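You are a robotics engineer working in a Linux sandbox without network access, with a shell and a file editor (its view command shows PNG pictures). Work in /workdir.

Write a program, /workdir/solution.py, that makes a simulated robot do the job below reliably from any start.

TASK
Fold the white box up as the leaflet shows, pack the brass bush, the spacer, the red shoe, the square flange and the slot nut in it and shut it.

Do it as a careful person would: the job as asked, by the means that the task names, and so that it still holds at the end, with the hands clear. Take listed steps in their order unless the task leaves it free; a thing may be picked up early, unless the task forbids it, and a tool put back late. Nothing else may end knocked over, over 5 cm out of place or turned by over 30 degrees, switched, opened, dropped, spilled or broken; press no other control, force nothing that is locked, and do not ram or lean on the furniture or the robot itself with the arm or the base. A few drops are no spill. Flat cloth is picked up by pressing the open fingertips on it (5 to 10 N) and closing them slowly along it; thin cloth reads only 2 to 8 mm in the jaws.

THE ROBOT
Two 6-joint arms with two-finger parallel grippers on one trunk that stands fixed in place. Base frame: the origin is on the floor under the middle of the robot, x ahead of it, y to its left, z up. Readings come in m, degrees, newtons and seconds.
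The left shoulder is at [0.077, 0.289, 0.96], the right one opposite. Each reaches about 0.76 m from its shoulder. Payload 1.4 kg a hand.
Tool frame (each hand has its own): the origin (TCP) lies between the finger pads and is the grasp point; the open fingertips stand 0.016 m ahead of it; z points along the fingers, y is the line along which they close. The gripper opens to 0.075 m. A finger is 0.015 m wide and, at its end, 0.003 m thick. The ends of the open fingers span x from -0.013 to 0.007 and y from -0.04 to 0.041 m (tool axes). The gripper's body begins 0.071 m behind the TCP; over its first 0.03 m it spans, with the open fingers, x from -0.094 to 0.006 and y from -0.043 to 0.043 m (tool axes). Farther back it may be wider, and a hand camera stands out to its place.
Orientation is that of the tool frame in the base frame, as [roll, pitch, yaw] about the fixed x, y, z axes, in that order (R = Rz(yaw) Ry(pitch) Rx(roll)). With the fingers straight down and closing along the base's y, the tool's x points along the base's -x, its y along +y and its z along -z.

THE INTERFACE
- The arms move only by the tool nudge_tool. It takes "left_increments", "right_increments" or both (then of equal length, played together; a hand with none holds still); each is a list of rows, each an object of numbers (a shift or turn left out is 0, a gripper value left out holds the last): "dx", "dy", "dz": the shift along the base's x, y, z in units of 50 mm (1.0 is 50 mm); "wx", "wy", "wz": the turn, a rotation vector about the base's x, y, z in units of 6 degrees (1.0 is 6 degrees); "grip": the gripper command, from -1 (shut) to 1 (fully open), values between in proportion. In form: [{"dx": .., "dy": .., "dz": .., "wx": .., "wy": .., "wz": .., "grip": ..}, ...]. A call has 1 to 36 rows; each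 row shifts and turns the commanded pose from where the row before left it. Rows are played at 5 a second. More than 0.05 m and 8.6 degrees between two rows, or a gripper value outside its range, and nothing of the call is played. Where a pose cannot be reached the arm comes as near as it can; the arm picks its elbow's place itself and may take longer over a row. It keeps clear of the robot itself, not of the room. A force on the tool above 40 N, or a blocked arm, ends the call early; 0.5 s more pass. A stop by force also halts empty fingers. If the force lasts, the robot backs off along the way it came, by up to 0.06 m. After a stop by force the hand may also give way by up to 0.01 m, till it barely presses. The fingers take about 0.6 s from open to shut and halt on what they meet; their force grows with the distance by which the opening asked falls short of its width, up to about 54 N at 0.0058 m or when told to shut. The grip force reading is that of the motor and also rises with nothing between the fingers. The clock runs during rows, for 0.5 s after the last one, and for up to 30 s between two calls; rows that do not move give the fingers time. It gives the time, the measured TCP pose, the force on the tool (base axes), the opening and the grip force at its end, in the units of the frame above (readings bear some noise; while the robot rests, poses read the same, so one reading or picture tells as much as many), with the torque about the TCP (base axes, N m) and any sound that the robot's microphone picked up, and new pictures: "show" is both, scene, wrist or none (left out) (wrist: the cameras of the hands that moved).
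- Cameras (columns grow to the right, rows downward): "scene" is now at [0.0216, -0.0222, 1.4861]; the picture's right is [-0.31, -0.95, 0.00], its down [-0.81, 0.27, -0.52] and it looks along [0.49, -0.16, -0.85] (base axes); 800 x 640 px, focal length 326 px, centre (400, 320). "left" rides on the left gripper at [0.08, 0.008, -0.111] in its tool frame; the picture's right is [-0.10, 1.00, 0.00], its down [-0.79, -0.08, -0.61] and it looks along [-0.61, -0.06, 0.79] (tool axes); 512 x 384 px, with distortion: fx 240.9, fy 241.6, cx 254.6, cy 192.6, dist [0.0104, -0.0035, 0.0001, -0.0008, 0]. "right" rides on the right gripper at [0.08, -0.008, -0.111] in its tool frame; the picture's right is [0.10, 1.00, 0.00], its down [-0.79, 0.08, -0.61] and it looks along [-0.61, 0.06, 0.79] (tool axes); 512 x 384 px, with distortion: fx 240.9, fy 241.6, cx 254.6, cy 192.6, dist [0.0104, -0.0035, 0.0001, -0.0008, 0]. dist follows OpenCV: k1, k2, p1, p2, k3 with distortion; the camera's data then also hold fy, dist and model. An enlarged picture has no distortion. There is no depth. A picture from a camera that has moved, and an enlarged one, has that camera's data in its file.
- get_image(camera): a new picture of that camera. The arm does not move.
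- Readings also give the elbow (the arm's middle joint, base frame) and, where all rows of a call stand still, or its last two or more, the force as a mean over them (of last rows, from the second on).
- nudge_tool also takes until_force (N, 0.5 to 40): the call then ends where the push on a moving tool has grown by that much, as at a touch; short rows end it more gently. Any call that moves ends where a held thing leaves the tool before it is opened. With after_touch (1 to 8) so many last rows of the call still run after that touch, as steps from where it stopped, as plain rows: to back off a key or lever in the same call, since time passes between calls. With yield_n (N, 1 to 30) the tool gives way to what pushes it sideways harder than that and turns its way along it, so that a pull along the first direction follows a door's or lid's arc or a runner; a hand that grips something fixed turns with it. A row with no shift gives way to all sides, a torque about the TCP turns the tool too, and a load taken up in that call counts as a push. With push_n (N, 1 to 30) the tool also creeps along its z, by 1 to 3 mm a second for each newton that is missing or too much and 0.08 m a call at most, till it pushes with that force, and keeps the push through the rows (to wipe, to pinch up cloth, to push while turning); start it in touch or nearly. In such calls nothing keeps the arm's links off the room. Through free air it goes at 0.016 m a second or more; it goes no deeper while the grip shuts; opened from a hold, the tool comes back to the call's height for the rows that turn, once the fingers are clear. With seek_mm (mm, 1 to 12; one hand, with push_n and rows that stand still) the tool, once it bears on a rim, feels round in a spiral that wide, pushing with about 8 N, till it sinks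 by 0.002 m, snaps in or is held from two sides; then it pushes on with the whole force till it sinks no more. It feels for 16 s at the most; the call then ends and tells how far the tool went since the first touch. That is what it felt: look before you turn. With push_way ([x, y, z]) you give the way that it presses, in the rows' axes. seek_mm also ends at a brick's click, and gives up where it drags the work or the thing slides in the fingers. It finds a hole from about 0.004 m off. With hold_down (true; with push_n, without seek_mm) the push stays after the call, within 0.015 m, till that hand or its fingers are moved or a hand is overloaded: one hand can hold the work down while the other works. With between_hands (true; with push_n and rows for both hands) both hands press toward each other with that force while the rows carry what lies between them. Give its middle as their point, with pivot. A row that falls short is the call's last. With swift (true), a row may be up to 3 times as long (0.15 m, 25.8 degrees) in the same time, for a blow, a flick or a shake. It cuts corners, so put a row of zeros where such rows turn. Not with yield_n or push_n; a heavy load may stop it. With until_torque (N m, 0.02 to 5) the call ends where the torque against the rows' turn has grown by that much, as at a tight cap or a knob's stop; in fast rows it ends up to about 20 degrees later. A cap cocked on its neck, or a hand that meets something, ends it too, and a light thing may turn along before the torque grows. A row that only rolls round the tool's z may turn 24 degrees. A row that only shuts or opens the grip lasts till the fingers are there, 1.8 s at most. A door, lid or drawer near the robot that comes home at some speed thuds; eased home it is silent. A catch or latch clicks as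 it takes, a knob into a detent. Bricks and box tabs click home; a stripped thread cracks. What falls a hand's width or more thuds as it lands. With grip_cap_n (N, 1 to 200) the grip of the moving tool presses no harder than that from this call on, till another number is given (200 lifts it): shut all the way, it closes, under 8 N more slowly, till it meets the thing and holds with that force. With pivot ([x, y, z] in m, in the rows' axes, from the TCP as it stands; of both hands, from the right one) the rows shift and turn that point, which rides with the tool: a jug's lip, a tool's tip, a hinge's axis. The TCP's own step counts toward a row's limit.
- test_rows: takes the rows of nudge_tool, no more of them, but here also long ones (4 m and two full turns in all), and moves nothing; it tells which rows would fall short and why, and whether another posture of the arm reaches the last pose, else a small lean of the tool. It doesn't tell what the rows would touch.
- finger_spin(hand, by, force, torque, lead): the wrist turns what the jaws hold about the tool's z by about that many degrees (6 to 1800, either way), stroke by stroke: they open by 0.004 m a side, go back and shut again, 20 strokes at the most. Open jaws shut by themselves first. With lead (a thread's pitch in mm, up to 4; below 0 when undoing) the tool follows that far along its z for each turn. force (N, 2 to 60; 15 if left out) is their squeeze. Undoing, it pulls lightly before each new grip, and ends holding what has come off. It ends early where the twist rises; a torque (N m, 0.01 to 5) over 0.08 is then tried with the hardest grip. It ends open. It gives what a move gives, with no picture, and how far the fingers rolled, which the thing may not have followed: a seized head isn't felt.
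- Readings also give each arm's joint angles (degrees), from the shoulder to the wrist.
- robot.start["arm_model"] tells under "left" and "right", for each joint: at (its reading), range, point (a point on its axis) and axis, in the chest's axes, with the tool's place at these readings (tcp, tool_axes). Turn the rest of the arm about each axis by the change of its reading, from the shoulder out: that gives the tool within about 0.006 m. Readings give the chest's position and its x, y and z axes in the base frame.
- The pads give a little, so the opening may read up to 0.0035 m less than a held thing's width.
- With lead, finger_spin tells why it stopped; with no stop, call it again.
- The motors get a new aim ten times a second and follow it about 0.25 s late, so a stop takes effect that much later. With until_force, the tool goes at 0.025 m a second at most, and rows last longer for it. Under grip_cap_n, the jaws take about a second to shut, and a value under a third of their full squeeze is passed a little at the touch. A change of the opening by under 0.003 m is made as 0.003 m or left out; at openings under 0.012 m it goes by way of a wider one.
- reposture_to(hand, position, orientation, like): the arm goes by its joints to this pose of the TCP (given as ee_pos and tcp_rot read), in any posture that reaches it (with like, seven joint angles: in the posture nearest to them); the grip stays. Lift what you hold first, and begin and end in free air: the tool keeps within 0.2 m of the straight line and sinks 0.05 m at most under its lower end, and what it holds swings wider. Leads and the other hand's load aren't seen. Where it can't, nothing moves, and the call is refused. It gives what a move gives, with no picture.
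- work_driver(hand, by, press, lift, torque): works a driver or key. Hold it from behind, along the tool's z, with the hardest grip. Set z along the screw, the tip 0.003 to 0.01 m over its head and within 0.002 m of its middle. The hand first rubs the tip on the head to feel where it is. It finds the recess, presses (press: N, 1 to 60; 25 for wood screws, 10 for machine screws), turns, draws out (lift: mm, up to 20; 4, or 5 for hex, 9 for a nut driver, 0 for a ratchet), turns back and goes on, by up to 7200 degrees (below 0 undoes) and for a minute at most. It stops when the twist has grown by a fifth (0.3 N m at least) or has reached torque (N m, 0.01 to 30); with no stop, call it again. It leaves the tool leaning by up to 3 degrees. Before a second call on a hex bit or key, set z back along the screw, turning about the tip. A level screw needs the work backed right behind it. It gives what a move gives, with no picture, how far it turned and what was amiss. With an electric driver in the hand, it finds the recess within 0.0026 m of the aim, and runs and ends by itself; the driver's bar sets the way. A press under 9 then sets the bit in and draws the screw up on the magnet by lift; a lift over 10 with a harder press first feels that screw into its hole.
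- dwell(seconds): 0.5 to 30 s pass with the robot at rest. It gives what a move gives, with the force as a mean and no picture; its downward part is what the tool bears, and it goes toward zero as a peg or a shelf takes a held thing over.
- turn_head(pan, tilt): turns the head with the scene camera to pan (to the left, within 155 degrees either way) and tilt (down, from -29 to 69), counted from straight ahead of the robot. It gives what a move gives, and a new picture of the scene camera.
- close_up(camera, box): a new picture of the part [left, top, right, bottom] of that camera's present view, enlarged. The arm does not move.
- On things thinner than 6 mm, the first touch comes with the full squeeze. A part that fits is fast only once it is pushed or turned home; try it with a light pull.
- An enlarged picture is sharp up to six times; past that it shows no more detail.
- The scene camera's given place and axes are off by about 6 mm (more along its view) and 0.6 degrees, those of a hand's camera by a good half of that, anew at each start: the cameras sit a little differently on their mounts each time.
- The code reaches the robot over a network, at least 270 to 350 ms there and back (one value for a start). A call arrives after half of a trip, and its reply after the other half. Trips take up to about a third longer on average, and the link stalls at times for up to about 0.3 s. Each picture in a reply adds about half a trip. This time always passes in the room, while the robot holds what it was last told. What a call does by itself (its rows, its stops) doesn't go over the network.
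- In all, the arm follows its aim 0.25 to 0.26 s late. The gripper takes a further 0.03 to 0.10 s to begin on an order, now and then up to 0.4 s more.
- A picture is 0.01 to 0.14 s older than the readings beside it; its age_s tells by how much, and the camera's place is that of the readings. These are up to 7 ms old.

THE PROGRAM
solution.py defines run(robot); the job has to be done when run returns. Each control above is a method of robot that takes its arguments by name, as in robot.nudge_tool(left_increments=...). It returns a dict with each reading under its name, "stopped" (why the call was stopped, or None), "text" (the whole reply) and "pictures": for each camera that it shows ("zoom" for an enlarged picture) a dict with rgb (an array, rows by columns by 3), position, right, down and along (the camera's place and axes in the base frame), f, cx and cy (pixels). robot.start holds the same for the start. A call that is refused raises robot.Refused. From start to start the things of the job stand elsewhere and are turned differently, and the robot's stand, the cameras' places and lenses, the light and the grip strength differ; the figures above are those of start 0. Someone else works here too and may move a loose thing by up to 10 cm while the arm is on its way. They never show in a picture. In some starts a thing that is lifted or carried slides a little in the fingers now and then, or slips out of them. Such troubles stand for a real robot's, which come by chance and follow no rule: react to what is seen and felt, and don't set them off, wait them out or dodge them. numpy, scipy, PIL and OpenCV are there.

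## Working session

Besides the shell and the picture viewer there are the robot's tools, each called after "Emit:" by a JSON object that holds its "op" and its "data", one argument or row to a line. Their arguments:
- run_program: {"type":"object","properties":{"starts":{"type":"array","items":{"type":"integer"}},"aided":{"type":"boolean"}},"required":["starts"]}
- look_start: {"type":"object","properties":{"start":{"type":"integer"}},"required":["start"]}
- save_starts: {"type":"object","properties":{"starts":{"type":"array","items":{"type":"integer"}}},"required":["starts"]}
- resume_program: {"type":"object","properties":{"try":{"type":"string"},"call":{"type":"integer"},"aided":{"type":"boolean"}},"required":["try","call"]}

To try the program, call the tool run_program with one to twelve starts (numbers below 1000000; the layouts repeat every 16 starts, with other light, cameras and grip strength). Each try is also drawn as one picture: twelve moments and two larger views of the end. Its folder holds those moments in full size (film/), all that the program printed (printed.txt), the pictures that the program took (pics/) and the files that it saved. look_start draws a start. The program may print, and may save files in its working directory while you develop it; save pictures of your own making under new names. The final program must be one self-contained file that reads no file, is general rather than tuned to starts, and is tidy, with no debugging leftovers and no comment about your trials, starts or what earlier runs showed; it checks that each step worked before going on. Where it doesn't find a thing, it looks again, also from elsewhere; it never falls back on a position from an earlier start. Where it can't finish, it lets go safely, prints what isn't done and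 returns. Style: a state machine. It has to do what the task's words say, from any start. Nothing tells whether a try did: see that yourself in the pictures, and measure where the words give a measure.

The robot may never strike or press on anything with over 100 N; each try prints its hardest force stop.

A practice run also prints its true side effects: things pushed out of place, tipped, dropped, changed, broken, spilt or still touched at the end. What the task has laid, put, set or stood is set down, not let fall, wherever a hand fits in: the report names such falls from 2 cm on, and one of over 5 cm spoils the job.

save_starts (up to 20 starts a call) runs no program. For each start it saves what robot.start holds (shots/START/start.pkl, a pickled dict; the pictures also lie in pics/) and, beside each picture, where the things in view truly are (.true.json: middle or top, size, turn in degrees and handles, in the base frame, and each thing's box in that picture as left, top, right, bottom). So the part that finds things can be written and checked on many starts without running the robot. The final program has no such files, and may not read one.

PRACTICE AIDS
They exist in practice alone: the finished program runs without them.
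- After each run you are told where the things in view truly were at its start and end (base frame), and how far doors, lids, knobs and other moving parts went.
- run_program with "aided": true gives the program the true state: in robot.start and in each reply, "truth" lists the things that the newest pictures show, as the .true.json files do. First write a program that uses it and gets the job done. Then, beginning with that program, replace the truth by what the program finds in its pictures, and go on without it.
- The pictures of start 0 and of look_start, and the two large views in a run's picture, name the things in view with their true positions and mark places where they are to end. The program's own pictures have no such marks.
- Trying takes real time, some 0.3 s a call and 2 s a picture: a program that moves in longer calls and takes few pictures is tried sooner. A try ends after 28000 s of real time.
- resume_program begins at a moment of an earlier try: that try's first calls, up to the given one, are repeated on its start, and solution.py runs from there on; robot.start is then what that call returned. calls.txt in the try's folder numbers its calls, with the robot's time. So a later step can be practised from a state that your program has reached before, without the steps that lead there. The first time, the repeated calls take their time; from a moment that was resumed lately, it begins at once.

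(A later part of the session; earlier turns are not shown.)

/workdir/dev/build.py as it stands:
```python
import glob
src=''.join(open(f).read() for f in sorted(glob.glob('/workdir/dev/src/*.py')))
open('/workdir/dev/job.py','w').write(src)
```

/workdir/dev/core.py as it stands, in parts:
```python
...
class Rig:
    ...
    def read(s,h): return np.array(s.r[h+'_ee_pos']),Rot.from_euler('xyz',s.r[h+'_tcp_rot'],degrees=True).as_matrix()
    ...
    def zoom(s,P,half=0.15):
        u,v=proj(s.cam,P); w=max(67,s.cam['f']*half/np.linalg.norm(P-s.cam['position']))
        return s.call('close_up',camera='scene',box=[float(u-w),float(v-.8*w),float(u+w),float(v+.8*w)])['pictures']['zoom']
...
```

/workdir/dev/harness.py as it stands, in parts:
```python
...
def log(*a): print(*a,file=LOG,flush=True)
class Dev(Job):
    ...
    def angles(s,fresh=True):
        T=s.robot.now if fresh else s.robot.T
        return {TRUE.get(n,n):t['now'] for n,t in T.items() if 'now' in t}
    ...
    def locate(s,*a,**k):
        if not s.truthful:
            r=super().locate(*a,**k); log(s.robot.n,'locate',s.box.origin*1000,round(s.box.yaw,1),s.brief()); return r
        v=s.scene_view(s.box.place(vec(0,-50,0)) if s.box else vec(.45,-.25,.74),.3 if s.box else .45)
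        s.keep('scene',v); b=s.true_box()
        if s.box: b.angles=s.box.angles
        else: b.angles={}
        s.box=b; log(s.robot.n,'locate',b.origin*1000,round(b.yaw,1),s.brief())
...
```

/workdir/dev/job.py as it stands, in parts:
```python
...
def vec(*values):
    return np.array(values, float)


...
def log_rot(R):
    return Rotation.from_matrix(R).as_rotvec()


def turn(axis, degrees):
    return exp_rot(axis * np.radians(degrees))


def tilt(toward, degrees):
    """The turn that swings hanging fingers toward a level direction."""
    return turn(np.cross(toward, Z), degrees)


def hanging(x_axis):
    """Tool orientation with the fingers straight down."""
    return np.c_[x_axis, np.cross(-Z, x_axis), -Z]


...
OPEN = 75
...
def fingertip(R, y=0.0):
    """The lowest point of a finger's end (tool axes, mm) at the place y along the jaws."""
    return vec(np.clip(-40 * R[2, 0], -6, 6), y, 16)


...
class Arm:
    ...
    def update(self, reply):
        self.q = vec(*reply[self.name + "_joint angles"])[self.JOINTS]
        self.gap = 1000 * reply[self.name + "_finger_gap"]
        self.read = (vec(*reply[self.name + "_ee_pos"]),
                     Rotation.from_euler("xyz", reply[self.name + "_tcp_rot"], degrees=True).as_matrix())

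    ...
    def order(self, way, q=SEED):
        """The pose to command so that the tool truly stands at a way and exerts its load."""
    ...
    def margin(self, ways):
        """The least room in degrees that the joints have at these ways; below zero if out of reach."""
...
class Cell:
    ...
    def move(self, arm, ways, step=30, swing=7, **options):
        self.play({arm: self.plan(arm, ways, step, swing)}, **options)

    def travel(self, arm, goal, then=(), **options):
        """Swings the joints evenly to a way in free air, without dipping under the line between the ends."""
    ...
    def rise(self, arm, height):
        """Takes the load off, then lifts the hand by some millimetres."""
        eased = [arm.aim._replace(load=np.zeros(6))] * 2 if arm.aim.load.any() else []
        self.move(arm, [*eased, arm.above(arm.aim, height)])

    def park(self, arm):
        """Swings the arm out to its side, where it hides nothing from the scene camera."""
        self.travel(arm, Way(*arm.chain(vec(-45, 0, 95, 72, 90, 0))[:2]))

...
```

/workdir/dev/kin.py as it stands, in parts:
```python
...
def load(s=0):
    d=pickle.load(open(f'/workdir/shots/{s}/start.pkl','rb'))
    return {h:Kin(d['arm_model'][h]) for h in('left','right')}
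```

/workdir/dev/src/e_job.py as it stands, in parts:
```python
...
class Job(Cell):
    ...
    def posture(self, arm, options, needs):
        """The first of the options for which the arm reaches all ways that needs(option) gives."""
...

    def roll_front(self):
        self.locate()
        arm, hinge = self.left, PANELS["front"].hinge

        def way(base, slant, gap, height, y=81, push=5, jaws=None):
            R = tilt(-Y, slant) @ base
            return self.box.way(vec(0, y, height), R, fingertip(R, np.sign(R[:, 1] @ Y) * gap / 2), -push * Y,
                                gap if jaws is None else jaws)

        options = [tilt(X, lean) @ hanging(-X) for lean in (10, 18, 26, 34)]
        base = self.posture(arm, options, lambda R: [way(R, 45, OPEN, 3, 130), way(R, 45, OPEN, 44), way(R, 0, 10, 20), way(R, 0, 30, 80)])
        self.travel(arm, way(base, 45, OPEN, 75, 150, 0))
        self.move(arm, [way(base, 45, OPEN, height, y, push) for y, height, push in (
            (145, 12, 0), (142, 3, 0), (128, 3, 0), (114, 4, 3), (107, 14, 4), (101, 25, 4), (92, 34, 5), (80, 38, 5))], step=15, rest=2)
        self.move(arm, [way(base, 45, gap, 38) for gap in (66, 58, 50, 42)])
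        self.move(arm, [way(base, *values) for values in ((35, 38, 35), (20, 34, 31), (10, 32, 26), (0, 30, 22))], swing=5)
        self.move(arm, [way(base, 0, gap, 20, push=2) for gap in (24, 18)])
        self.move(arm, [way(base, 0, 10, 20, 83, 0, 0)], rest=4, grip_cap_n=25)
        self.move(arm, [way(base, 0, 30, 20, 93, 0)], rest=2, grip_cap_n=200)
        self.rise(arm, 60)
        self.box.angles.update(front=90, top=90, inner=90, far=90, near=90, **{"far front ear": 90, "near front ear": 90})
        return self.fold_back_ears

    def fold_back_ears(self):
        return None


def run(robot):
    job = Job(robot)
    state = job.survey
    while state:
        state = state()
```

Emit:
{"op": "resume_program", "data": {
  "try": "040_start12",
  "call": 119,
  "aided": true
}}

```text
start 12: the program ran to its end; ended at 334 s after 28 calls; force stops 0; side effects: sample box is still touched; picture: runs/041_start12/film.png
truly, at the start (base frame, m): white box middle [0.477, -0.137, 0.741], turned 165.0 degrees; brass bush middle [0.665, 0.299, 0.75], turned 50.0 degrees; white box inside top [0.476, -0.139, 0.743], turned 165.0 degrees; spacer middle [0.622, 0.19, 0.748], turned -124.0 degrees; red shoe middle [0.548, 0.212, 0.749], turned 56.0 degrees; square flange middle [0.462, 0.211, 0.748], turned -67.0 degrees; slot nut middle [0.403, 0.3, 0.75], turned 87.0 degrees; white box right side middle [0.369, -0.108, 0.741], turned to -0.0 degrees (shut 90.0, open 0.0); white box right front ear middle [0.397, -0.004, 0.741], turned to -0.0 degrees (shut 90.0, open 0.0); white box right back ear middle [0.342, -0.21, 0.741], turned to 0.0 degrees (shut 90.0, open 0.0); white box front wall middle [0.504, -0.034, 0.741], turned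 to -0.0 degrees (shut 90.0, open 0.0); white box back wall middle [0.449, -0.24, 0.741], turned to -0.0 degrees (shut 90.0, open 0.0); white box wall top middle [0.512, -0.007, 0.741], turned to -0.0 degrees (shut 90.0, open 0.0); white box inner wall middle [0.519, 0.019, 0.741], turned to -0.0 degrees (shut 90.0, open 0.0); white box right lid wing middle [0.325, -0.314, 0.741], turned to 0.0 degrees (shut 90.0, open 0.0); black collet nut middle [0.439, 0.459, 0.752], turned 0.0 degrees
truly, at the end (base frame, m): white box middle [0.422, -0.112, 0.741], turned 174.0 degrees; brass bush middle [0.665, 0.299, 0.75], turned 50.0 degrees; white box inside top [0.422, -0.113, 0.743], turned 174.0 degrees; spacer middle [0.622, 0.19, 0.748], turned -124.0 degrees; red shoe middle [0.548, 0.212, 0.749], turned 56.0 degrees; square flange middle [0.462, 0.211, 0.748], turned -67.0 degrees; white box back wall middle [0.41, -0.217, 0.742], turned to 0.5 degrees (shut 90.0, open 0.0); white box inner wall middle [0.431, -0.024, 0.792], turned to 85.5 degrees (shut 90.0, open 0.0); white box wall top middle [0.434, 0.0, 0.784], turned to 31.4 degrees (shut 90.0, open 0.0); white box front wall middle [0.432, -0.016, 0.761], turned to 52.1 degrees (shut 90.0, open 0.0); white box right front ear middle [0.372, -0.025, 0.768], turned to 84.4 degrees (shut 90.0, open 0.0); white box left front ear middle [0.489, -0.038, 0.768], turned to 84.7 degrees (shut 90.0, open 0.0); white box right back ear middle [0.308, -0.201, 0.765], turned to -35.2 degrees (shut 90.0, open 0.0); white box right side middle [0.334, -0.102, 0.766], turned to 86.2 degrees (shut 90.0, open 0.0); white box left back ear middle [0.515, -0.222, 0.765], turned to -38.0 degrees (shut 90.0, open 0.0); white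 box left side middle [0.509, -0.121, 0.766], turned to 86.5 degrees (shut 90.0, open 0.0)
truly, parts that move: white box right side turns from 90 (shut) to 0 (open) degrees: -0 at the start, -0 to 159.3 on the way, 86.2 at the end; white box right front ear turns from 90 (shut) to 0 (open) degrees: -0 at the start, -71.3 to 151.3 on the way, 84.4 at the end; white box right back ear turns from 90 (shut) to 0 (open) degrees: 0 at the start, -71.3 to 0.4 on the way, -35.2 at the end; white box front wall turns from 90 (shut) to 0 (open) degrees: -0 at the start, -0.3 to 90.6 on the way, 52.1 at the end; white box back wall turns from 90 (shut) to 0 (open) degrees: -0 at the start, -0 to 1.9 on the way, 0.5 at the end; white box wall top turns from 90 (shut) to 0 (open) degrees: -0 at the start, -0 to 59 on the way, 31.4 at the end; white box inner wall turns from 90 (shut) to 0 (open) degrees: -0 at the start, -0 to 154.7 on the way, 85.5 at the end; white box right lid wing turns from 90 (shut) to 0 (open) degrees: 0 at the start, 0 to 0 on the way, 0 at the end
```

```bash
cd /workdir; cat $(ls -d runs/* | tail -1)/log.txt | sed -n '/== roll/,$p'
```

```text
== roll_front 119 292.2
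120 locate [ 422. -112.  740.] -6.2  
122 roll_front:14 l [-2 84 34] [-2 30 86] g75.2 F [ 1 -4  3] box[0 0 2] 0 tilt1 front=75 nF=87 fF=87 near=84  
124 roll_front:16 l [-2 81 39] [-2 51 69] g41.6 F [ 0 -3  1]  front=86 nF=89 fF=89  
126 roll_front:17 l [-2 77 25] [-2 47 26] g29.6 F [  1  -5 -18]  inner=119 top=17 front=90 fF=90 nF=90  
128 roll_front:18 l [ 0 53 12] [ 0 80 12] g26.4 F [  0  -1 -14]  inner=121 top=32 fF=90 nF=90 near=86  
130 roll_front:18 l [ 1 57  5] [ 1 80  5] g22.8 F [ 0  0 -6]  inner=124 top=35  
132 roll_front:19 l [ 2 72  2] [ 2 81  2] g8.4 F [-1  1 -3]  inner=123 top=56 near=88  
134 roll_front:20 l [ 1 74 -2] [ 1 82 -2] g8.4 F [  0   1 -13]  inner=121 top=58  
136 roll_front:21 l [ 2 65  3] [ 2 84  3] g18.4 F [-1  1 -1]  inner=121 top=50  
138 roll_front:22 l [ 2 72  3] [ 2 81  3] g8.4 F [-1  1 -2]  inner=122 top=57  
140 roll_front:23 l [ 1 74  0] [ 1 82  0] g8.4 F [  0   1 -14]  inner=121 top=58  
142 roll_front:24 l [ 2 72  4] [ 2 80  4] g8.4 F [-1  1  7]    
144 roll_front:25 l [ 2 58 19] [ 2 88 19] g30.4 F [-1  2  3]  inner=115 front=89 top=41  
== fold_back_ears 146 333.2
end {'back': 0.5, 'inner': 85.5, 'top': 31.4, 'front': 52.1, 'near front ear': 84.4, 'far front ear': 84.7, 'near back ear': -35.2, 'near': 86.2, 'far back ear': -38.0}
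```

```bash
cd /workdir; python3 - <<'EOF'
p='dev/src/e_job.py'; s=open(p).read()
a=s.index('    def roll_front(self):'); b=s.index('    def fold_back_ears(self):')
s=s[:a]+'''    def roll_front(self):
        self.locate()
        arm = self.left

        def way(base, slant, gap, height, y=82, push=4, down=0, jaws=None):
            R = tilt(-Y, slant) @ base
            return self.box.way(vec(-45, y, height), R, fingertip(R, np.sign(R[:, 1] @ Y) * gap / 2),
                                -push * Y - down * Z, gap if jaws is None else jaws)

        options = [tilt(X, lean) @ hanging(-X) for lean in (5, 12, 20, 28)]
        base = self.posture(arm, options, lambda R: [way(R, 45, OPEN, 3, 130), way(R, 45, OPEN, 44), way(R, 0, 10, 5),
                                                     way(R, 0, 30, 80)])
        self.travel(arm, way(base, 45, OPEN, 75, 150, 0))
        self.move(arm, [way(base, 45, OPEN, height, y, push) for y, height, push in (
            (145, 12, 0), (142, 3, 0), (128, 3, 0), (114, 4, 3), (107, 14, 4), (101, 25, 4), (92, 34, 5), (81, 38, 4))],
            step=15, rest=2)
        self.move(arm, [way(base, 45, gap, 38) for gap in (66, 58, 50, 42)])
        self.move(arm, [way(base, slant, gap, height, down=down) for slant, gap, height, down in (
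            (35, 38, 35, 0), (20, 34, 31, 2), (10, 32, 26, 5), (0, 30, 18, 10))], swing=5)
        self.move(arm, [way(base, 0, gap, 14, 83, 1, 14) for gap in (26, 26, 26, 22, 22)])
        self.move(arm, [way(base, 0, 10, 12, 83, 2, jaws=0)], rest=4, grip_cap_n=30)
        self.move(arm, [way(base, 0, 10, 12, 83, 2, jaws=0)], rest=1, grip_cap_n=7)
        return self.seat_tabs

    def seat_tabs(self):
        arm = self.right

        def way(R, height, push=0):
            return self.box.way(vec(40, 83, height), R, fingertip(R, -3 * np.sign(R[:, 1] @ Y)), -push * Z, 0)

        options = [tilt(Y, slant) @ tilt(X, lean) @ hanging(-X) for slant in (50, 42, 35) for lean in (10, 20, 30)]
        R = self.posture(arm, options, lambda R: [way(R, 50), way(R, 90)])
        self.rise(arm, 90)
        self.travel(arm, way(R, 90))
        self.move(arm, [way(R, 62), way(R, 52, 3), way(R, 52, 3)])
        for push in (10, 20, 30, 36):
            self.move(arm, [way(R, 49, push)], rest=2)
        self.rise(arm, 40)
        self.move(self.left, [self.left.aim._replace(gap=30, load=np.zeros(6))], rest=2, grip_cap_n=200)
        self.park(arm)
        self.rise(self.left, 70)
        self.box.angles.update(front=90, top=90, inner=90, far=90, near=90, **{"far front ear": 90, "near front ear": 90})
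        return self.fold_back_ears

'''+s[b:]
open(p,'w').write(s)
EOF
cat > solution.py <<'EOF'
import sys; sys.path.insert(0,'/workdir/dev')
import harness
from harness import *
def run(robot): harness.run(robot,resume=('040_start12',119),stop='fold_back_ears',film=('roll_front','seat_tabs'),focus=(0,70,30),quiet=False)
EOF
```

```text
(no output)
```

Emit:
{"op": "resume_program", "data": {
  "try": "040_start12",
  "call": 119,
  "aided": true
}}

```text
start 12: the program ran to its end; ended at 321 s after 17 calls; force stops 0; side effects: sample box front is still touched; sample box inner is still touched; picture: runs/042_start12/film.png
truly, at the start (base frame, m): white box middle [0.477, -0.137, 0.741], turned 165.0 degrees; brass bush middle [0.665, 0.299, 0.75], turned 50.0 degrees; white box inside top [0.476, -0.139, 0.743], turned 165.0 degrees; spacer middle [0.622, 0.19, 0.748], turned -124.0 degrees; red shoe middle [0.548, 0.212, 0.749], turned 56.0 degrees; square flange middle [0.462, 0.211, 0.748], turned -67.0 degrees; slot nut middle [0.403, 0.3, 0.75], turned 87.0 degrees; white box right side middle [0.369, -0.108, 0.741], turned to -0.0 degrees (shut 90.0, open 0.0); white box right front ear middle [0.397, -0.004, 0.741], turned to -0.0 degrees (shut 90.0, open 0.0); white box right back ear middle [0.342, -0.21, 0.741], turned to 0.0 degrees (shut 90.0, open 0.0); white box front wall middle [0.504, -0.034, 0.741], turned to -0.0 degrees (shut 90.0, open 0.0); white box back wall middle [0.449, -0.24, 0.741], turned to -0.0 degrees (shut 90.0, open 0.0); white box wall top middle [0.512, -0.007, 0.741], turned to -0.0 degrees (shut 90.0, open 0.0); white box inner wall middle [0.519, 0.019, 0.741], turned to -0.0 degrees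 (shut 90.0, open 0.0); white box right lid wing middle [0.325, -0.314, 0.741], turned to 0.0 degrees (shut 90.0, open 0.0); black collet nut middle [0.439, 0.459, 0.752], turned 0.0 degrees
truly, at the end (base frame, m): white box middle [0.422, -0.113, 0.743], turned 174.0 degrees; brass bush middle [0.665, 0.299, 0.75], turned 50.0 degrees; white box inside top [0.422, -0.114, 0.745], turned 174.0 degrees; spacer middle [0.622, 0.19, 0.748], turned -124.0 degrees; red shoe middle [0.548, 0.212, 0.749], turned 56.0 degrees; square flange middle [0.462, 0.211, 0.748], turned -67.0 degrees; white box right front ear middle [0.373, -0.029, 0.768], turned to 90.0 degrees (shut 90.0, open 0.0); white box front wall middle [0.431, -0.031, 0.767], turned to 90.5 degrees (shut 90.0, open 0.0); white box inner wall middle [0.43, -0.038, 0.77], turned to 120.3 degrees (shut 90.0, open 0.0); white box wall top middle [0.431, -0.034, 0.793], turned to 59.1 degrees (shut 90.0, open 0.0); white box right side middle [0.335, -0.103, 0.768], turned to 87.9 degrees (shut 90.0, open 0.0); white box left front ear middle [0.488, -0.041, 0.768], turned to 90.0 degrees (shut 90.0, open 0.0); white box left side middle [0.509, -0.121, 0.768], turned to 87.9 degrees (shut 90.0, open 0.0); white box back wall middle [0.411, -0.218, 0.744], turned to -1.1 degrees (shut 90.0, open 0.0); white box left back ear middle [0.516, -0.223, 0.768], turned to -38.0 degrees (shut 90.0, open 0.0); white box right back ear middle [0.309, -0.202, 0.768], turned to -35.2 degrees (shut 90.0, open 0.0)
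truly, parts that move: white box right side turns from 90 (shut) to 0 (open) degrees: -0 at the start, -0 to 87.9 on the way, 87.9 at the end; white box right front ear turns from 90 (shut) to 0 (open) degrees: -0 at the start, -0 to 90.6 on the way, 90 at the end; white box right back ear turns from 90 (shut) to 0 (open) degrees: 0 at the start, -35.2 to 0 on the way, -35.2 at the end; white box front wall turns from 90 (shut) to 0 (open) degrees: -0 at the start, -0 to 90.6 on the way, 90.5 at the end; white box back wall turns from 90 (shut) to 0 (open) degrees: -0 at the start, -1.1 to 0.6 on the way, -1.1 at the end; white box wall top turns from 90 (shut) to 0 (open) degrees: -0 at the start, -0 to 59.1 on the way, 59.1 at the end; white box inner wall turns from 90 (shut) to 0 (open) degrees: -0 at the start, -0 to 123.4 on the way, 120.3 at the end; white box right lid wing turns from 90 (shut) to 0 (open) degrees: 0 at the start, 0 to 0 on the way, 0 at the end
SETBACK a move was stopped (right hand out of reach, approached as far as the arm can: row 10 (row 10: the arm would meet the other arm; short by 0.008 m and 5.0 degrees))
```

```bash
cd /workdir; cat $(ls -d runs/* | tail -1)/log.txt | sed -n '/== roll/,$p'
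```

```text
== roll_front 119 292.2
120 locate [ 422. -112.  740.] -6.2  
121 travel:529 l [-45 150  75] [-45  96 128] g75.2 F [0 1 2]    
122 roll_front:851 l [-47  85  32] [-47  31  84] g75.2 F [ 1 -3  4] box[0 0 2] 0 nF=87 front=74 near=84 fF=87 far=84  
124 roll_front:854 l [-46  80  40] [-46  51  70] g41.6 F [ 0 -4  0]  nF=89 front=87 fF=89  
126 roll_front:855 l [-47  77  26] [-47  48  27] g29.6 F [  0  -5 -19]  nF=90 inner=119 top=16 front=90 fF=90  
128 roll_front:857 l [-45  80  10] [-45  57  11] g22.4 F [ 1  0 -9]  inner=123 top=36 near=87 far=87  
130 roll_front:858 l [-45  70  11] [-45  79  11] g8.8 F [ 0 -1  3]  top=56 near=88 far=88  
132 roll_front:859 l [-44  71  10] [-44  79  10] g8.4 F [ 0 -1  4]  inner=122 top=58  
== seat_tabs 133 313.8
134 rise:536 r [ -3 -61  92] g0.0 F [0 0 0] box[ 0 -1  3] 0 tilt1 inner=120 top=59 back=-1  
135 travel:529 r [11 -7 96] g0.0 F [0 0 0] box[ 0 -1  3] 0 tilt1   
SETBACK a move was stopped (right hand out of reach, approached as far as the arm can: row 10 (row 10: the arm would meet the other arm; short by 0.008 m and 5.0 degrees))
end {'near front ear': 90.0, 'front': 90.5, 'inner': 120.3, 'top': 59.1, 'near': 87.9, 'far front ear': 90.0, 'far': 87.9, 'back': -1.1, 'far back ear': -38.0, 'near back ear': -35.2}
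```

```bash
cd /workdir; python3 - <<'EOF'
p='dev/src/e_job.py'; s=open(p).read()
s=s.replace('''        self.move(arm, [way(base, 0, 10, 12, 83, 2, jaws=0)], rest=4, grip_cap_n=30)
        self.move(arm, [way(base, 0, 10, 12, 83, 2, jaws=0)], rest=1, grip_cap_n=7)''','''        self.move(arm, [way(base, 0, 10, 10, 83, 1, 6, jaws=0)], rest=4, grip_cap_n=30)
        self.move(arm, [way(base, 0, 10, 10, 83, 1, 6, jaws=0)], rest=1, grip_cap_n=7)''')
s=s.replace('''        def way(R, height, push=0):
            return self.box.way(vec(40, 83, height), R, fingertip(R, -3 * np.sign(R[:, 1] @ Y)), -push * Z, 0)
''','''        def way(R, height, push=0, y=83):
            return self.box.way(vec(50, y, height), R, fingertip(R, -3 * np.sign(R[:, 1] @ Y)), -push * Z, 0)
''')
s=s.replace('''        self.travel(arm, way(R, 90))
        self.move(arm, [way(R, 62), way(R, 52, 3), way(R, 52, 3)])''','''        self.travel(arm, way(R, 90, y=-70))
        self.move(arm, [way(R, 70, y=60), way(R, 62), way(R, 52, 3), way(R, 52, 3)])''')
s=s.replace('''        self.rise(arm, 40)
        self.move(self.left, [self.left.aim._replace(gap=30, load=np.zeros(6))], rest=2, grip_cap_n=200)
        self.park(arm)''','''        self.move(arm, [way(R, 52), way(R, 52), way(R, 70), way(R, 90, y=-70)])
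        self.move(self.left, [self.left.aim._replace(gap=30, load=np.zeros(6))], rest=2, grip_cap_n=200)''')
open(p,'w').write(s)
EOF
```

```text
(no output)
```

Emit:
{"op": "resume_program", "data": {
  "try": "040_start12",
  "call": 119,
  "aided": true
}}

```text
start 12: the program ran to its end; ended at 325 s after 19 calls; force stops 0; side effects: sample box front is still touched; sample box inner is still touched; picture: runs/043_start12/film.png
truly, at the start (base frame, m): white box middle [0.477, -0.137, 0.741], turned 165.0 degrees; brass bush middle [0.665, 0.299, 0.75], turned 50.0 degrees; white box inside top [0.476, -0.139, 0.743], turned 165.0 degrees; spacer middle [0.622, 0.19, 0.748], turned -124.0 degrees; red shoe middle [0.548, 0.212, 0.749], turned 56.0 degrees; square flange middle [0.462, 0.211, 0.748], turned -67.0 degrees; slot nut middle [0.403, 0.3, 0.75], turned 87.0 degrees; white box right side middle [0.369, -0.108, 0.741], turned to -0.0 degrees (shut 90.0, open 0.0); white box right front ear middle [0.397, -0.004, 0.741], turned to -0.0 degrees (shut 90.0, open 0.0); white box right back ear middle [0.342, -0.21, 0.741], turned to 0.0 degrees (shut 90.0, open 0.0); white box front wall middle [0.504, -0.034, 0.741], turned to -0.0 degrees (shut 90.0, open 0.0); white box back wall middle [0.449, -0.24, 0.741], turned to -0.0 degrees (shut 90.0, open 0.0); white box wall top middle [0.512, -0.007, 0.741], turned to -0.0 degrees (shut 90.0, open 0.0); white box inner wall middle [0.519, 0.019, 0.741], turned to -0.0 degrees (shut 90.0, open 0.0); white box right lid wing middle [0.325, -0.314, 0.741], turned to 0.0 degrees (shut 90.0, open 0.0); black collet nut middle [0.439, 0.459, 0.752], turned 0.0 degrees
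truly, at the end (base frame, m): white box middle [0.422, -0.112, 0.742], turned 174.0 degrees; brass bush middle [0.665, 0.299, 0.75], turned 50.0 degrees; white box inside top [0.422, -0.113, 0.744], turned 174.0 degrees; spacer middle [0.622, 0.19, 0.748], turned -124.0 degrees; red shoe middle [0.548, 0.212, 0.749], turned 56.0 degrees; square flange middle [0.462, 0.211, 0.748], turned -67.0 degrees; white box right front ear middle [0.373, -0.027, 0.767], turned to 90.0 degrees (shut 90.0, open 0.0); white box front wall middle [0.431, -0.031, 0.766], turned to 90.5 degrees (shut 90.0, open 0.0); white box inner wall middle [0.43, -0.037, 0.77], turned to 120.3 degrees (shut 90.0, open 0.0); white box wall top middle [0.43, -0.034, 0.792], turned to 59.2 degrees (shut 90.0, open 0.0); white box left front ear middle [0.488, -0.04, 0.767], turned to 90.0 degrees (shut 90.0, open 0.0); white box left side middle [0.509, -0.121, 0.767], turned to 87.9 degrees (shut 90.0, open 0.0); white box right side middle [0.335, -0.102, 0.767], turned to 87.9 degrees (shut 90.0, open 0.0); white box left back ear middle [0.515, -0.222, 0.767], turned to -38.0 degrees (shut 90.0, open 0.0); white box right back ear middle [0.309, -0.201, 0.767], turned to -35.2 degrees (shut 90.0, open 0.0); white box back wall middle [0.411, -0.217, 0.743], turned to -0.6 degrees (shut 90.0, open 0.0)
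truly, parts that move: white box right side turns from 90 (shut) to 0 (open) degrees: -0 at the start, -0 to 87.9 on the way, 87.9 at the end; white box right front ear turns from 90 (shut) to 0 (open) degrees: -0 at the start, -0 to 90.6 on the way, 90 at the end; white box right back ear turns from 90 (shut) to 0 (open) degrees: 0 at the start, -35.2 to 0 on the way, -35.2 at the end; white box front wall turns from 90 (shut) to 0 (open) degrees: -0 at the start, -0 to 90.6 on the way, 90.5 at the end; white box back wall turns from 90 (shut) to 0 (open) degrees: -0 at the start, -0.6 to 0.7 on the way, -0.6 at the end; white box wall top turns from 90 (shut) to 0 (open) degrees: -0 at the start, -0 to 59.2 on the way, 59.2 at the end; white box inner wall turns from 90 (shut) to 0 (open) degrees: -0 at the start, -0 to 123.6 on the way, 120.3 at the end; white box right lid wing turns from 90 (shut) to 0 (open) degrees: 0 at the start, 0 to 0 on the way, 0 at the end
SETBACK a move was stopped (right hand out of reach, approached as far as the arm can: row 6 (row 6: the arm would meet the other arm; short by 0.011 m and 0.0 degrees))
```

```bash
cd /workdir; cat $(ls -d runs/* | tail -1)/log.txt | sed -n '/== seat/,$p'
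```

```text
== seat_tabs 133 313.5
134 rise:536 r [ -2 -61  92] g0.0 F [ 0  1 -1] box[0 0 2] 0 inner=120 top=59  
135 travel:529 r [ 50 -69  94] g0.0 F [ 1  3 -2] box[0 0 2] 0 tilt1 back=-1  
136 seat_tabs:872 r [51 74 71] g0.0 F [0 0 0] box[0 0 2] 0 tilt1   APART -8
SETBACK a move was stopped (right hand out of reach, approached as far as the arm can: row 6 (row 6: the arm would meet the other arm; short by 0.011 m and 0.0 degrees))
end {'near front ear': 90.0, 'front': 90.5, 'inner': 120.3, 'top': 59.2, 'far front ear': 90.0, 'far': 87.9, 'near': 87.9, 'far back ear': -38.0, 'near back ear': -35.2, 'back': -0.6}
```

```bash
cd /workdir; cat dev/fake.py; tail -4 runs/042_start12/calls.txt | cut -c1-400; ls runs/042_start12; python3 -c "
import pickle,sys
s=pickle.load(open('shots/12/start.pkl','rb')); print(s['arm_model']['left'])"
```

```text
"""Kinematic stand-in for the robot: checks reach offline."""
import sys; sys.path.insert(0,'/workdir/dev')
import harness; from harness import *
class Fake:
    class Refused(Exception): pass
    def __init__(s,n=12):
        s.start=pickle.load(open(f'/workdir/shots/{n}/start.pkl','rb')); s.r={k:v for k,v in s.start.items() if k!='pictures'}
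        s.arm={h:Arm(h,s.start) for h in('left','right')}; s.cmd={h:a.read for h,a in s.arm.items()}; s.rows=0
    def nudge_tool(s,**k):
        for h,a in s.arm.items():
            for row in k.get(h+'_increments',[]):
                d=np.array([row.get(x,0) for x in('dx','dy','dz','wx','wy','wz')]); p,R=s.cmd[h]; s.rows+=1
                assert np.linalg.norm(d[:3])<=1 and np.linalg.norm(d[3:])*6<=8.6
                s.cmd[h]=p,R=p+d[:3]*.05,exp_rot(np.radians(d[3:]*6))@R
                a.q,ok=a.solve(p,R,a.q)
                if not ok: log('   command out of reach',h,a.q)
                if 'grip' in row and not(row['grip']==-1 and k.get('grip_cap_n')==18): s.r[h+'_finger_gap']=(row['grip']+1)/2*.075
                elif 'grip' in row: s.r[h+'_finger_gap']-=.007
            p,R=s.cmd[h]; s.r.update({h+'_ee_pos':p,h+'_tcp_rot':Rotation.from_matrix(R).as_euler('xyz',degrees=True),h+'_joint angles':np.insert(a.q,2,0)})
        s.r['time_s']=s.rows/5
        return dict(s.r)
class Dry(Dev):
    def locate(s,*a,**k): s.box=s.goal.changed(**(s.box.angles if s.box else {}))
    def face(s,p): pass
    def peek(s): pass
    def check_hand(s,arm): log('view',arm.name)
    def posture(s,arm,options,needs):
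        o=super().posture(arm,options,needs); log('   posture',sys._getframe(1).f_code.co_name,arm.name,[i for i,x in enumerate(options) if x is o],round(arm.margin(needs(o)))); return o
if __name__=='__main__':
    os.chdir('/workdir/tmp')
    for g in eval(sys.argv[1]):
        harness.run(Fake(),goal=g,cls=Dry); print(g); os.system("grep -E 'posture|SETBACK|reach|Error|line' log.txt | awk '{printf \"%s;\", $0}' | sed 's/   posture//g'; echo; grep -c view log.txt; grep == log.txt | tail -1")
133 314.1 s close_up
134 317.3 s nudge_tool
135 320.3 s nudge_tool
136 320.7 s close_up
calls.txt
film
film.png
log.txt
pics
printed.txt
saves.pkl
shots.pkl
solution.py
{'at': [10.7, 6.28, 0.0, 104.41, 69.6, 90.3, 10.45], 'range': [[-148.0, 173.0], [-88.0, 118.0], [0.0, 0.0], [2.0, 175.0], [-88.0, 88.0], [2.0, 178.0], [-118.0, 118.0]], 'point': [[0.06, 0.3, -0.0409], [0.0796, 0.2963, 0.0], [0.0796, 0.2963, 0.0], [0.108, 0.2909, 0.2624], [0.3541, 0.2444, 0.232], [0.3925, 0.2372, 0.1578], [0.3536, 0.2447, 0.1227]], 'axis': [[0.0, 0.0, -1.0], [0.1856, 0.9826, 0.0], [0.0, 0.0, 0.0], [0.1856, 0.9826, 0.0], [0.1856, 0.9826, 0.0], [0.9826, -0.1856, -0.0049], [0.0039, -0.006, 1.0]], 'slides': [False, False, False, False, False, False, False], 'tcp': [0.3091, 0.2457, -0.0081], 'tool_axes': [[-1.0, 0.0042, 0.0039], [0.0042, 1.0, 0.006], [-0.0039, 0.006, -1.0]]}
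```

```bash
cd /workdir; python3 -c "
import cv2,glob,numpy as np
a=cv2.imread(sorted(glob.glob('runs/042_start12/pics/*zoom.png'))[-1]); b=cv2.imread(sorted(glob.glob('runs/043_start12/pics/*zoom.png'))[-1])
c=cv2.imread(sorted(glob.glob('runs/042_start12/film/*'))[-1]); d=cv2.imread(sorted(glob.glob('runs/043_start12/film/*'))[-1]); print(a.shape,c.shape)
r=lambda x:cv2.resize(x,(700,540))
cv2.imwrite('tmp/l.png',np.vstack([np.hstack([r(a),r(b)]),np.hstack([r(c),r(d)])]))"
```

```text
(640, 800, 3) (400, 640, 3)
```

View /workdir/tmp/l.png

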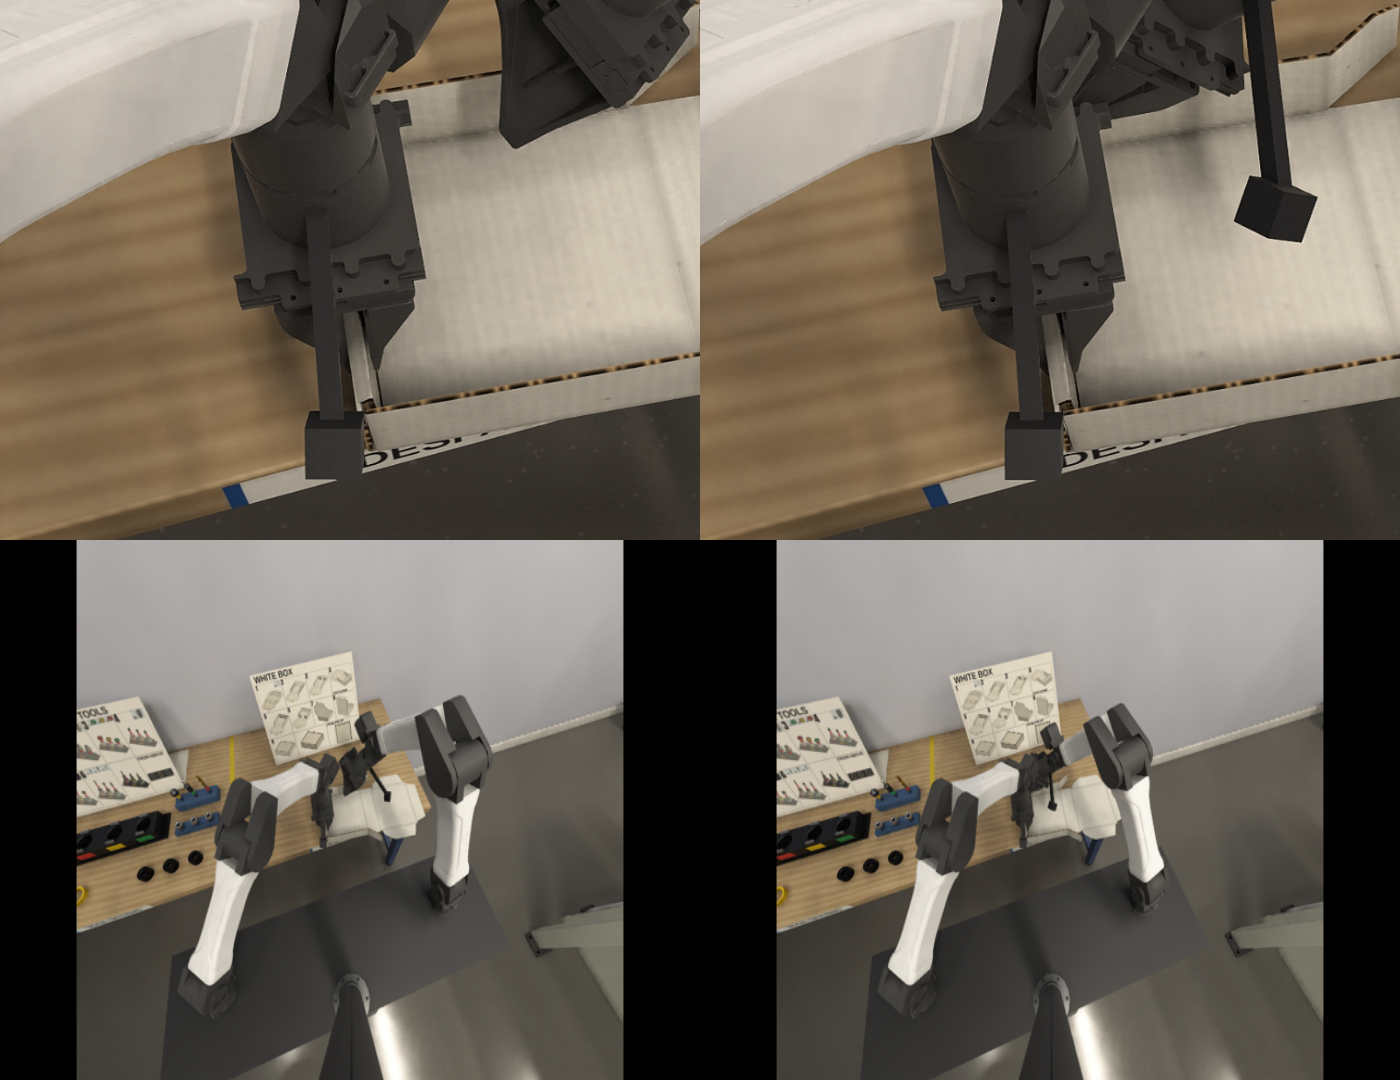

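```bash
cd /workdir; python3 - <<'EOF'
p='dev/src/e_job.py'; s=open(p).read()
a=s.index('    def seat_tabs(self):'); b=s.index('    def fold_back_ears(self):')
s=s[:a]+s[b:]
s=s.replace('''        self.move(arm, [way(base, 0, 10, 10, 83, 1, 6, jaws=0)], rest=4, grip_cap_n=30)
        self.move(arm, [way(base, 0, 10, 10, 83, 1, 6, jaws=0)], rest=1, grip_cap_n=7)
        return self.seat_tabs
''','''        self.move(arm, [way(base, 0, 10, 10, 83, 1, 3, jaws=0)], rest=4, grip_cap_n=200)
        self.move(arm, [way(base, slant, gap, height, 82, 3) for slant, gap, height in (
            (0, 32, 12), (0, 32, 12), (0, 32, 26), (20, 34, 32), (40, 36, 34), (55, 36, 32))])
        self.move(arm, [way(base, 55, 29, 28, 82, 3, 3)], rest=2)
        for down in (10, 20, 30, 36):
            self.move(arm, [way(base, 55, 29, 22, 81, 3, down)], rest=2)
        self.move(arm, [way(base, 55, 29, 26, 82, 3)] * 2)
        self.move(arm, [way(base, 55, 45, 40, 100, 0)])
        self.rise(arm, 60)
        self.box.angles.update(front=90, top=90, inner=90, far=90, near=90, **{"far front ear": 90, "near front ear": 90})
        return self.fold_back_ears
''')
s=s.replace("vec(-45, y, height)","vec(0, y, height)").replace("for lean in (5, 12, 20, 28)]","for lean in (10, 18, 26, 34)]")
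open(p,'w').write(s)
EOF
```

```text
(no output)
```

Emit:
{"op": "resume_program", "data": {
  "try": "040_start12",
  "call": 119,
  "aided": true
}}

```text
start 12: the program ran to its end; ended at 332 s after 27 calls; force stops 0; side effects: sample box is still touched; sample box front is still touched; sample box inner is still touched; picture: runs/044_start12/film.png
truly, at the start (base frame, m): white box middle [0.477, -0.137, 0.741], turned 165.0 degrees; brass bush middle [0.665, 0.299, 0.75], turned 50.0 degrees; white box inside top [0.476, -0.139, 0.743], turned 165.0 degrees; spacer middle [0.622, 0.19, 0.748], turned -124.0 degrees; red shoe middle [0.548, 0.212, 0.749], turned 56.0 degrees; square flange middle [0.462, 0.211, 0.748], turned -67.0 degrees; slot nut middle [0.403, 0.3, 0.75], turned 87.0 degrees; white box right side middle [0.369, -0.108, 0.741], turned to -0.0 degrees (shut 90.0, open 0.0); white box right front ear middle [0.397, -0.004, 0.741], turned to -0.0 degrees (shut 90.0, open 0.0); white box right back ear middle [0.342, -0.21, 0.741], turned to 0.0 degrees (shut 90.0, open 0.0); white box front wall middle [0.504, -0.034, 0.741], turned to -0.0 degrees (shut 90.0, open 0.0); white box back wall middle [0.449, -0.24, 0.741], turned to -0.0 degrees (shut 90.0, open 0.0); white box wall top middle [0.512, -0.007, 0.741], turned to -0.0 degrees (shut 90.0, open 0.0); white box inner wall middle [0.519, 0.019, 0.741], turned to -0.0 degrees (shut 90.0, open 0.0); white box right lid wing middle [0.325, -0.314, 0.741], turned to 0.0 degrees (shut 90.0, open 0.0); black collet nut middle [0.439, 0.459, 0.752], turned 0.0 degrees
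truly, at the end (base frame, m): white box middle [0.422, -0.112, 0.741], turned 174.0 degrees; brass bush middle [0.665, 0.299, 0.75], turned 50.0 degrees; white box inside top [0.422, -0.114, 0.743], turned 174.0 degrees; spacer middle [0.622, 0.19, 0.748], turned -124.0 degrees; red shoe middle [0.548, 0.212, 0.749], turned 56.0 degrees; square flange middle [0.462, 0.211, 0.748], turned -67.0 degrees; slot nut middle [0.403, 0.3, 0.75], turned 87.0 degrees; white box wall top middle [0.432, -0.023, 0.793], turned to 29.8 degrees (shut 90.0, open 0.0); white box front wall middle [0.432, -0.027, 0.766], turned to 79.1 degrees (shut 90.0, open 0.0); white box inner wall middle [0.429, -0.046, 0.786], turned to 94.6 degrees (shut 90.0, open 0.0); white box back wall middle [0.41, -0.218, 0.742], turned to 0.4 degrees (shut 90.0, open 0.0); white box right front ear middle [0.373, -0.028, 0.767], turned to 88.7 degrees (shut 90.0, open 0.0); white box left front ear middle [0.488, -0.04, 0.767], turned to 88.7 degrees (shut 90.0, open 0.0); white box right back ear middle [0.309, -0.201, 0.765], turned to -35.2 degrees (shut 90.0, open 0.0); white box right side middle [0.335, -0.103, 0.766], turned to 88.4 degrees (shut 90.0, open 0.0); white box left side middle [0.509, -0.122, 0.766], turned to 88.4 degrees (shut 90.0, open 0.0)
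truly, parts that move: white box right side turns from 90 (shut) to 0 (open) degrees: -0 at the start, -0 to 89.3 on the way, 88.4 at the end; white box right front ear turns from 90 (shut) to 0 (open) degrees: -0 at the start, -0 to 90.6 on the way, 88.7 at the end; white box right back ear turns from 90 (shut) to 0 (open) degrees: 0 at the start, -35.2 to 0 on the way, -35.2 at the end; white box front wall turns from 90 (shut) to 0 (open) degrees: -0 at the start, -0 to 90.6 on the way, 79.1 at the end; white box back wall turns from 90 (shut) to 0 (open) degrees: -0 at the start, -0 to 0.5 on the way, 0.4 at the end; white box wall top turns from 90 (shut) to 0 (open) degrees: -0 at the start, -0 to 56.9 on the way, 29.8 at the end; white box inner wall turns from 90 (shut) to 0 (open) degrees: -0 at the start, -0 to 123.6 on the way, 94.6 at the end; white box right lid wing turns from 90 (shut) to 0 (open) degrees: 0 at the start, 0 to 0 on the way, 0 at the end
SETBACK a move was stopped (stopped in row 9 (left hand): the held thing left the tool; the commanded pose is now the measured one)
```

```bash
cd /workdir; cat $(ls -d runs/* | tail -1)/log.txt | sed -n '/== roll/,$p'
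```

```text
== roll_front 119 292.2
120 locate [ 422. -112.  740.] -6.2  
121 travel:529 l [  0 151  76] [  0  97 129] g75.2 F [ 0 -1  0]    
122 roll_front:851 l [-2 85 31] [-2 31 84] g75.2 F [ 0 -3  4] box[0 0 2] 0 front=74 nF=87 fF=87 near=84 far=84  
124 roll_front:854 l [-2 81 39] [-2 51 69] g41.6 F [ 1 -4  0]  front=86 nF=89 fF=89  
126 roll_front:855 l [-2 77 23] [-2 46 24] g30.8 F [  1  -4 -14]  inner=119 top=19 front=90 fF=91 nF=91 near=85 far=85  
128 roll_front:857 l [ 0 58 13] [ 0 80 13] g22.0 F [  0  -1 -11]  inner=124 top=35 near=87 far=87  
130 roll_front:858 l [ 1 72 10] [ 1 80 10] g8.4 F [ 0 -1 -1]  inner=123 top=57 near=88 far=88  
132 roll_front:859 l [ 0 83 31] [ 0 62 61] g36.8 F [ 0 -3  1]  top=28 inner=86 front=79 fF=88 nF=88 near=87  
134 roll_front:861 l [-1 83 26] [-1 66 49] g29.2 F [ 0 -2 -1]  inner=88  
136 roll_front:863 l [-1 82 18] [-1 65 42] g29.6 F [ 0 -1 -7]  top=32 front=83 inner=100 near=89 far=89  
138 roll_front:863 l [ 0 82 14] [ 0 64 38] g30.4 F [  0   1 -15]  top=36 inner=97  
140 roll_front:863 l [-1 82  8] [-1 63 33] g31.6 F [  0   4 -22]  top=40 inner=95  
142 roll_front:863 l [-4 82  3] [-3 63 28] g32.0 F [  0   7 -26]  top=42 inner=94 fF=89 nF=89  
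144 roll_front:864 l [ 0 83 24] [ 0 66 48] g29.2 F [0 0 0]  top=30 front=79  
SETBACK a move was stopped (stopped in row 9 (left hand): the held thing left the tool; the commanded pose is now the measured one)
end {'top': 29.8, 'front': 79.1, 'inner': 94.6, 'back': 0.4, 'near front ear': 88.7, 'far front ear': 88.7, 'near back ear': -35.2, 'near': 88.4, 'far': 88.4, 'far back ear': -38.0}
```

```bash
cd /workdir; cat > solution.py <<'EOF'
import sys; sys.path.insert(0,'/workdir/dev')
import harness
from harness import *
class T(Dev):
    def roll_front(self):
        self.locate()
        arm = self.left
        def way(base, slant, gap, height, y=82, push=4, down=0, jaws=None):
            R = tilt(-Y, slant) @ base
            return self.box.way(vec(-55, y, height), R, fingertip(R, np.sign(R[:, 1] @ Y) * gap / 2), -push * Y - down * Z, gap if jaws is None else jaws)
        base = tilt(X, 15) @ hanging(-X)
        self.travel(arm, way(base, 45, OPEN, 75, 150, 0))
        self.move(arm, [way(base, 45, OPEN, height, y, push) for y, height, push in (
            (145, 12, 0), (142, 3, 0), (128, 3, 0), (114, 4, 3), (107, 14, 4), (101, 25, 4), (92, 34, 5), (81, 38, 4))], step=15, rest=2)
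        self.move(arm, [way(base, 45, gap, 38) for gap in (66, 58, 50, 42)])
        self.move(arm, [way(base, slant, gap, height, down=down) for slant, gap, height, down in (
            (35, 38, 35, 0), (20, 34, 31, 2), (10, 32, 26, 5), (0, 30, 18, 10))], swing=5)
        self.move(arm, [way(base, 0, gap, 14, 83, 1, 14) for gap in (26, 26, 26, 22, 22)])
        self.move(arm, [way(base, 0, 10, 10, 83, 1, 6, jaws=0)], rest=4, grip_cap_n=30)
        self.move(arm, [way(base, 0, 10, 10, 83, 1, 10, jaws=0)], rest=1, grip_cap_n=7)
        self.rise(self.right, 90)
        return self.seat_tabs
    def seat_tabs(self):
        arm = self.right
        def way(R, height, push=0, y=83, x=65):
            return self.box.way(vec(x, y, height), R, fingertip(R, -3 * np.sign(R[:, 1] @ Y)), -push * Z, 0)
        good=[]
        for slant in (30,40,50):
          for lean in (10,0,-10,-20):
            for yaw in (0,30,60):
              R=turn(Z,yaw)@tilt(Y,slant)@tilt(X,lean)@hanging(-X)
              if arm.margin([way(R,50,30),way(R,90,y=-70)])<0: continue
              rows=[]; c=arm.command
              for w in (way(R,90,y=-70),way(R,70,y=60),way(R,50),way(R,49,30)):
                  o=arm.order(w)[0]; d=np.r_[(o[0]-c[0])/.05,np.degrees(log_rot(o[1]@c[1].T))/6]; c=o; rows.append(dict(zip(("dx","dy","dz","wx","wy","wz"),map(float,d))))
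              r=self.robot.test_rows(right_increments=rows); log(slant,lean,yaw,round(arm.margin([way(R,50,30)])),r['text'][:230].replace('\n',' '))
        log({k:v for k,v in r.items()})
def run(robot): harness.run(robot,resume=('040_start12',119),stop='fold_back_ears',film=('seat_tabs',),focus=(0,70,30),cls=T)
EOF
```

```text
(no output)
```

Emit:
{"op": "resume_program", "data": {
  "try": "040_start12",
  "call": 119,
  "aided": true
}}

```text
start 12: the program ran to its end; ended at 320 s after 22 calls; force stops 0; side effects: sample box front is still touched; sample box inner is still touched; picture: runs/045_start12/film.png
truly, at the start (base frame, m): white box middle [0.477, -0.137, 0.741], turned 165.0 degrees; brass bush middle [0.665, 0.299, 0.75], turned 50.0 degrees; white box inside top [0.476, -0.139, 0.743], turned 165.0 degrees; spacer middle [0.622, 0.19, 0.748], turned -124.0 degrees; red shoe middle [0.548, 0.212, 0.749], turned 56.0 degrees; square flange middle [0.462, 0.211, 0.748], turned -67.0 degrees; slot nut middle [0.403, 0.3, 0.75], turned 87.0 degrees; white box right side middle [0.369, -0.108, 0.741], turned to -0.0 degrees (shut 90.0, open 0.0); white box right front ear middle [0.397, -0.004, 0.741], turned to -0.0 degrees (shut 90.0, open 0.0); white box right back ear middle [0.342, -0.21, 0.741], turned to 0.0 degrees (shut 90.0, open 0.0); white box front wall middle [0.504, -0.034, 0.741], turned to -0.0 degrees (shut 90.0, open 0.0); white box back wall middle [0.449, -0.24, 0.741], turned to -0.0 degrees (shut 90.0, open 0.0); white box wall top middle [0.512, -0.007, 0.741], turned to -0.0 degrees (shut 90.0, open 0.0); white box inner wall middle [0.519, 0.019, 0.741], turned to -0.0 degrees (shut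 90.0, open 0.0); white box right lid wing middle [0.325, -0.314, 0.741], turned to 0.0 degrees (shut 90.0, open 0.0); black collet nut middle [0.439, 0.459, 0.752], turned 0.0 degrees
truly, at the end (base frame, m): white box middle [0.422, -0.112, 0.742], turned 174.0 degrees; brass bush middle [0.665, 0.299, 0.75], turned 50.0 degrees; white box inside top [0.422, -0.114, 0.744], turned 174.0 degrees; spacer middle [0.622, 0.19, 0.748], turned -124.0 degrees; red shoe middle [0.548, 0.212, 0.749], turned 56.0 degrees; square flange middle [0.462, 0.211, 0.748], turned -67.0 degrees; white box right front ear middle [0.373, -0.028, 0.767], turned to 90.0 degrees (shut 90.0, open 0.0); white box front wall middle [0.431, -0.031, 0.766], turned to 90.5 degrees (shut 90.0, open 0.0); white box inner wall middle [0.43, -0.037, 0.77], turned to 119.5 degrees (shut 90.0, open 0.0); white box wall top middle [0.43, -0.034, 0.792], turned to 59.9 degrees (shut 90.0, open 0.0); white box right side middle [0.335, -0.102, 0.767], turned to 87.9 degrees (shut 90.0, open 0.0); white box left front ear middle [0.488, -0.04, 0.767], turned to 90.0 degrees (shut 90.0, open 0.0); white box back wall middle [0.41, -0.218, 0.743], turned to -0.5 degrees (shut 90.0, open 0.0); white box right back ear middle [0.308, -0.201, 0.767], turned to -35.2 degrees (shut 90.0, open 0.0); white box left back ear middle [0.515, -0.222, 0.767], turned to -38.0 degrees (shut 90.0, open 0.0); white box left side middle [0.509, -0.121, 0.767], turned to 87.9 degrees (shut 90.0, open 0.0)
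truly, parts that move: white box right side turns from 90 (shut) to 0 (open) degrees: -0 at the start, -0 to 87.9 on the way, 87.9 at the end; white box right front ear turns from 90 (shut) to 0 (open) degrees: -0 at the start, -0 to 90.6 on the way, 90 at the end; white box right back ear turns from 90 (shut) to 0 (open) degrees: 0 at the start, -35.2 to 0 on the way, -35.2 at the end; white box front wall turns from 90 (shut) to 0 (open) degrees: -0 at the start, -0 to 90.6 on the way, 90.5 at the end; white box back wall turns from 90 (shut) to 0 (open) degrees: -0 at the start, -0.5 to 0.5 on the way, -0.5 at the end; white box wall top turns from 90 (shut) to 0 (open) degrees: -0 at the start, -0 to 59.9 on the way, 59.9 at the end; white box inner wall turns from 90 (shut) to 0 (open) degrees: -0 at the start, -0 to 123.5 on the way, 119.5 at the end; white box right lid wing turns from 90 (shut) to 0 (open) degrees: 0 at the start, 0 to 0 on the way, 0 at the end
```

```bash
cd /workdir; cat $(ls -d runs/* | tail -1)/log.txt | sed -n '/== seat/,$p' | cut -c1-330
```

```text
== seat_tabs 128 313.0
30 10 0 62 every row is in reach
30 10 30 30 every row is in reach
30 0 0 46 every row is in reach
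30 -10 0 24 every row is in reach
40 10 0 58 every row is in reach
40 10 30 29 every row is in reach
40 0 0 52 every row is in reach
40 -10 0 35 every row is in reach
50 10 0 49 every row is in reach
50 10 30 27 every row is in reach
50 0 0 43 every row is in reach
50 -10 0 38 every row is in reach
{'stopped': None, 'text': 'every row is in reach', 'every row is in reach': '', 'truth': [{'name': 'white box', 'centre': [0.422, -0.112, 0.742], 'size': [0.173, 0.163, 0.003], 'yaw': 174.0, 'tilt': 0, 'foot_top_z': [0.74, 0.744]}, {'name': 'brass bush', 'centre': [0.665, 0.299, 0.75], 'size': [0.038, 0.038, 0.02], 'yaw': 50.0, 
end {'near front ear': 90.0, 'front': 90.5, 'inner': 119.5, 'top': 59.9, 'near': 87.9, 'far front ear': 90.0, 'back': -0.5, 'near back ear': -35.2, 'far back ear': -38.0, 'far': 87.9}
```

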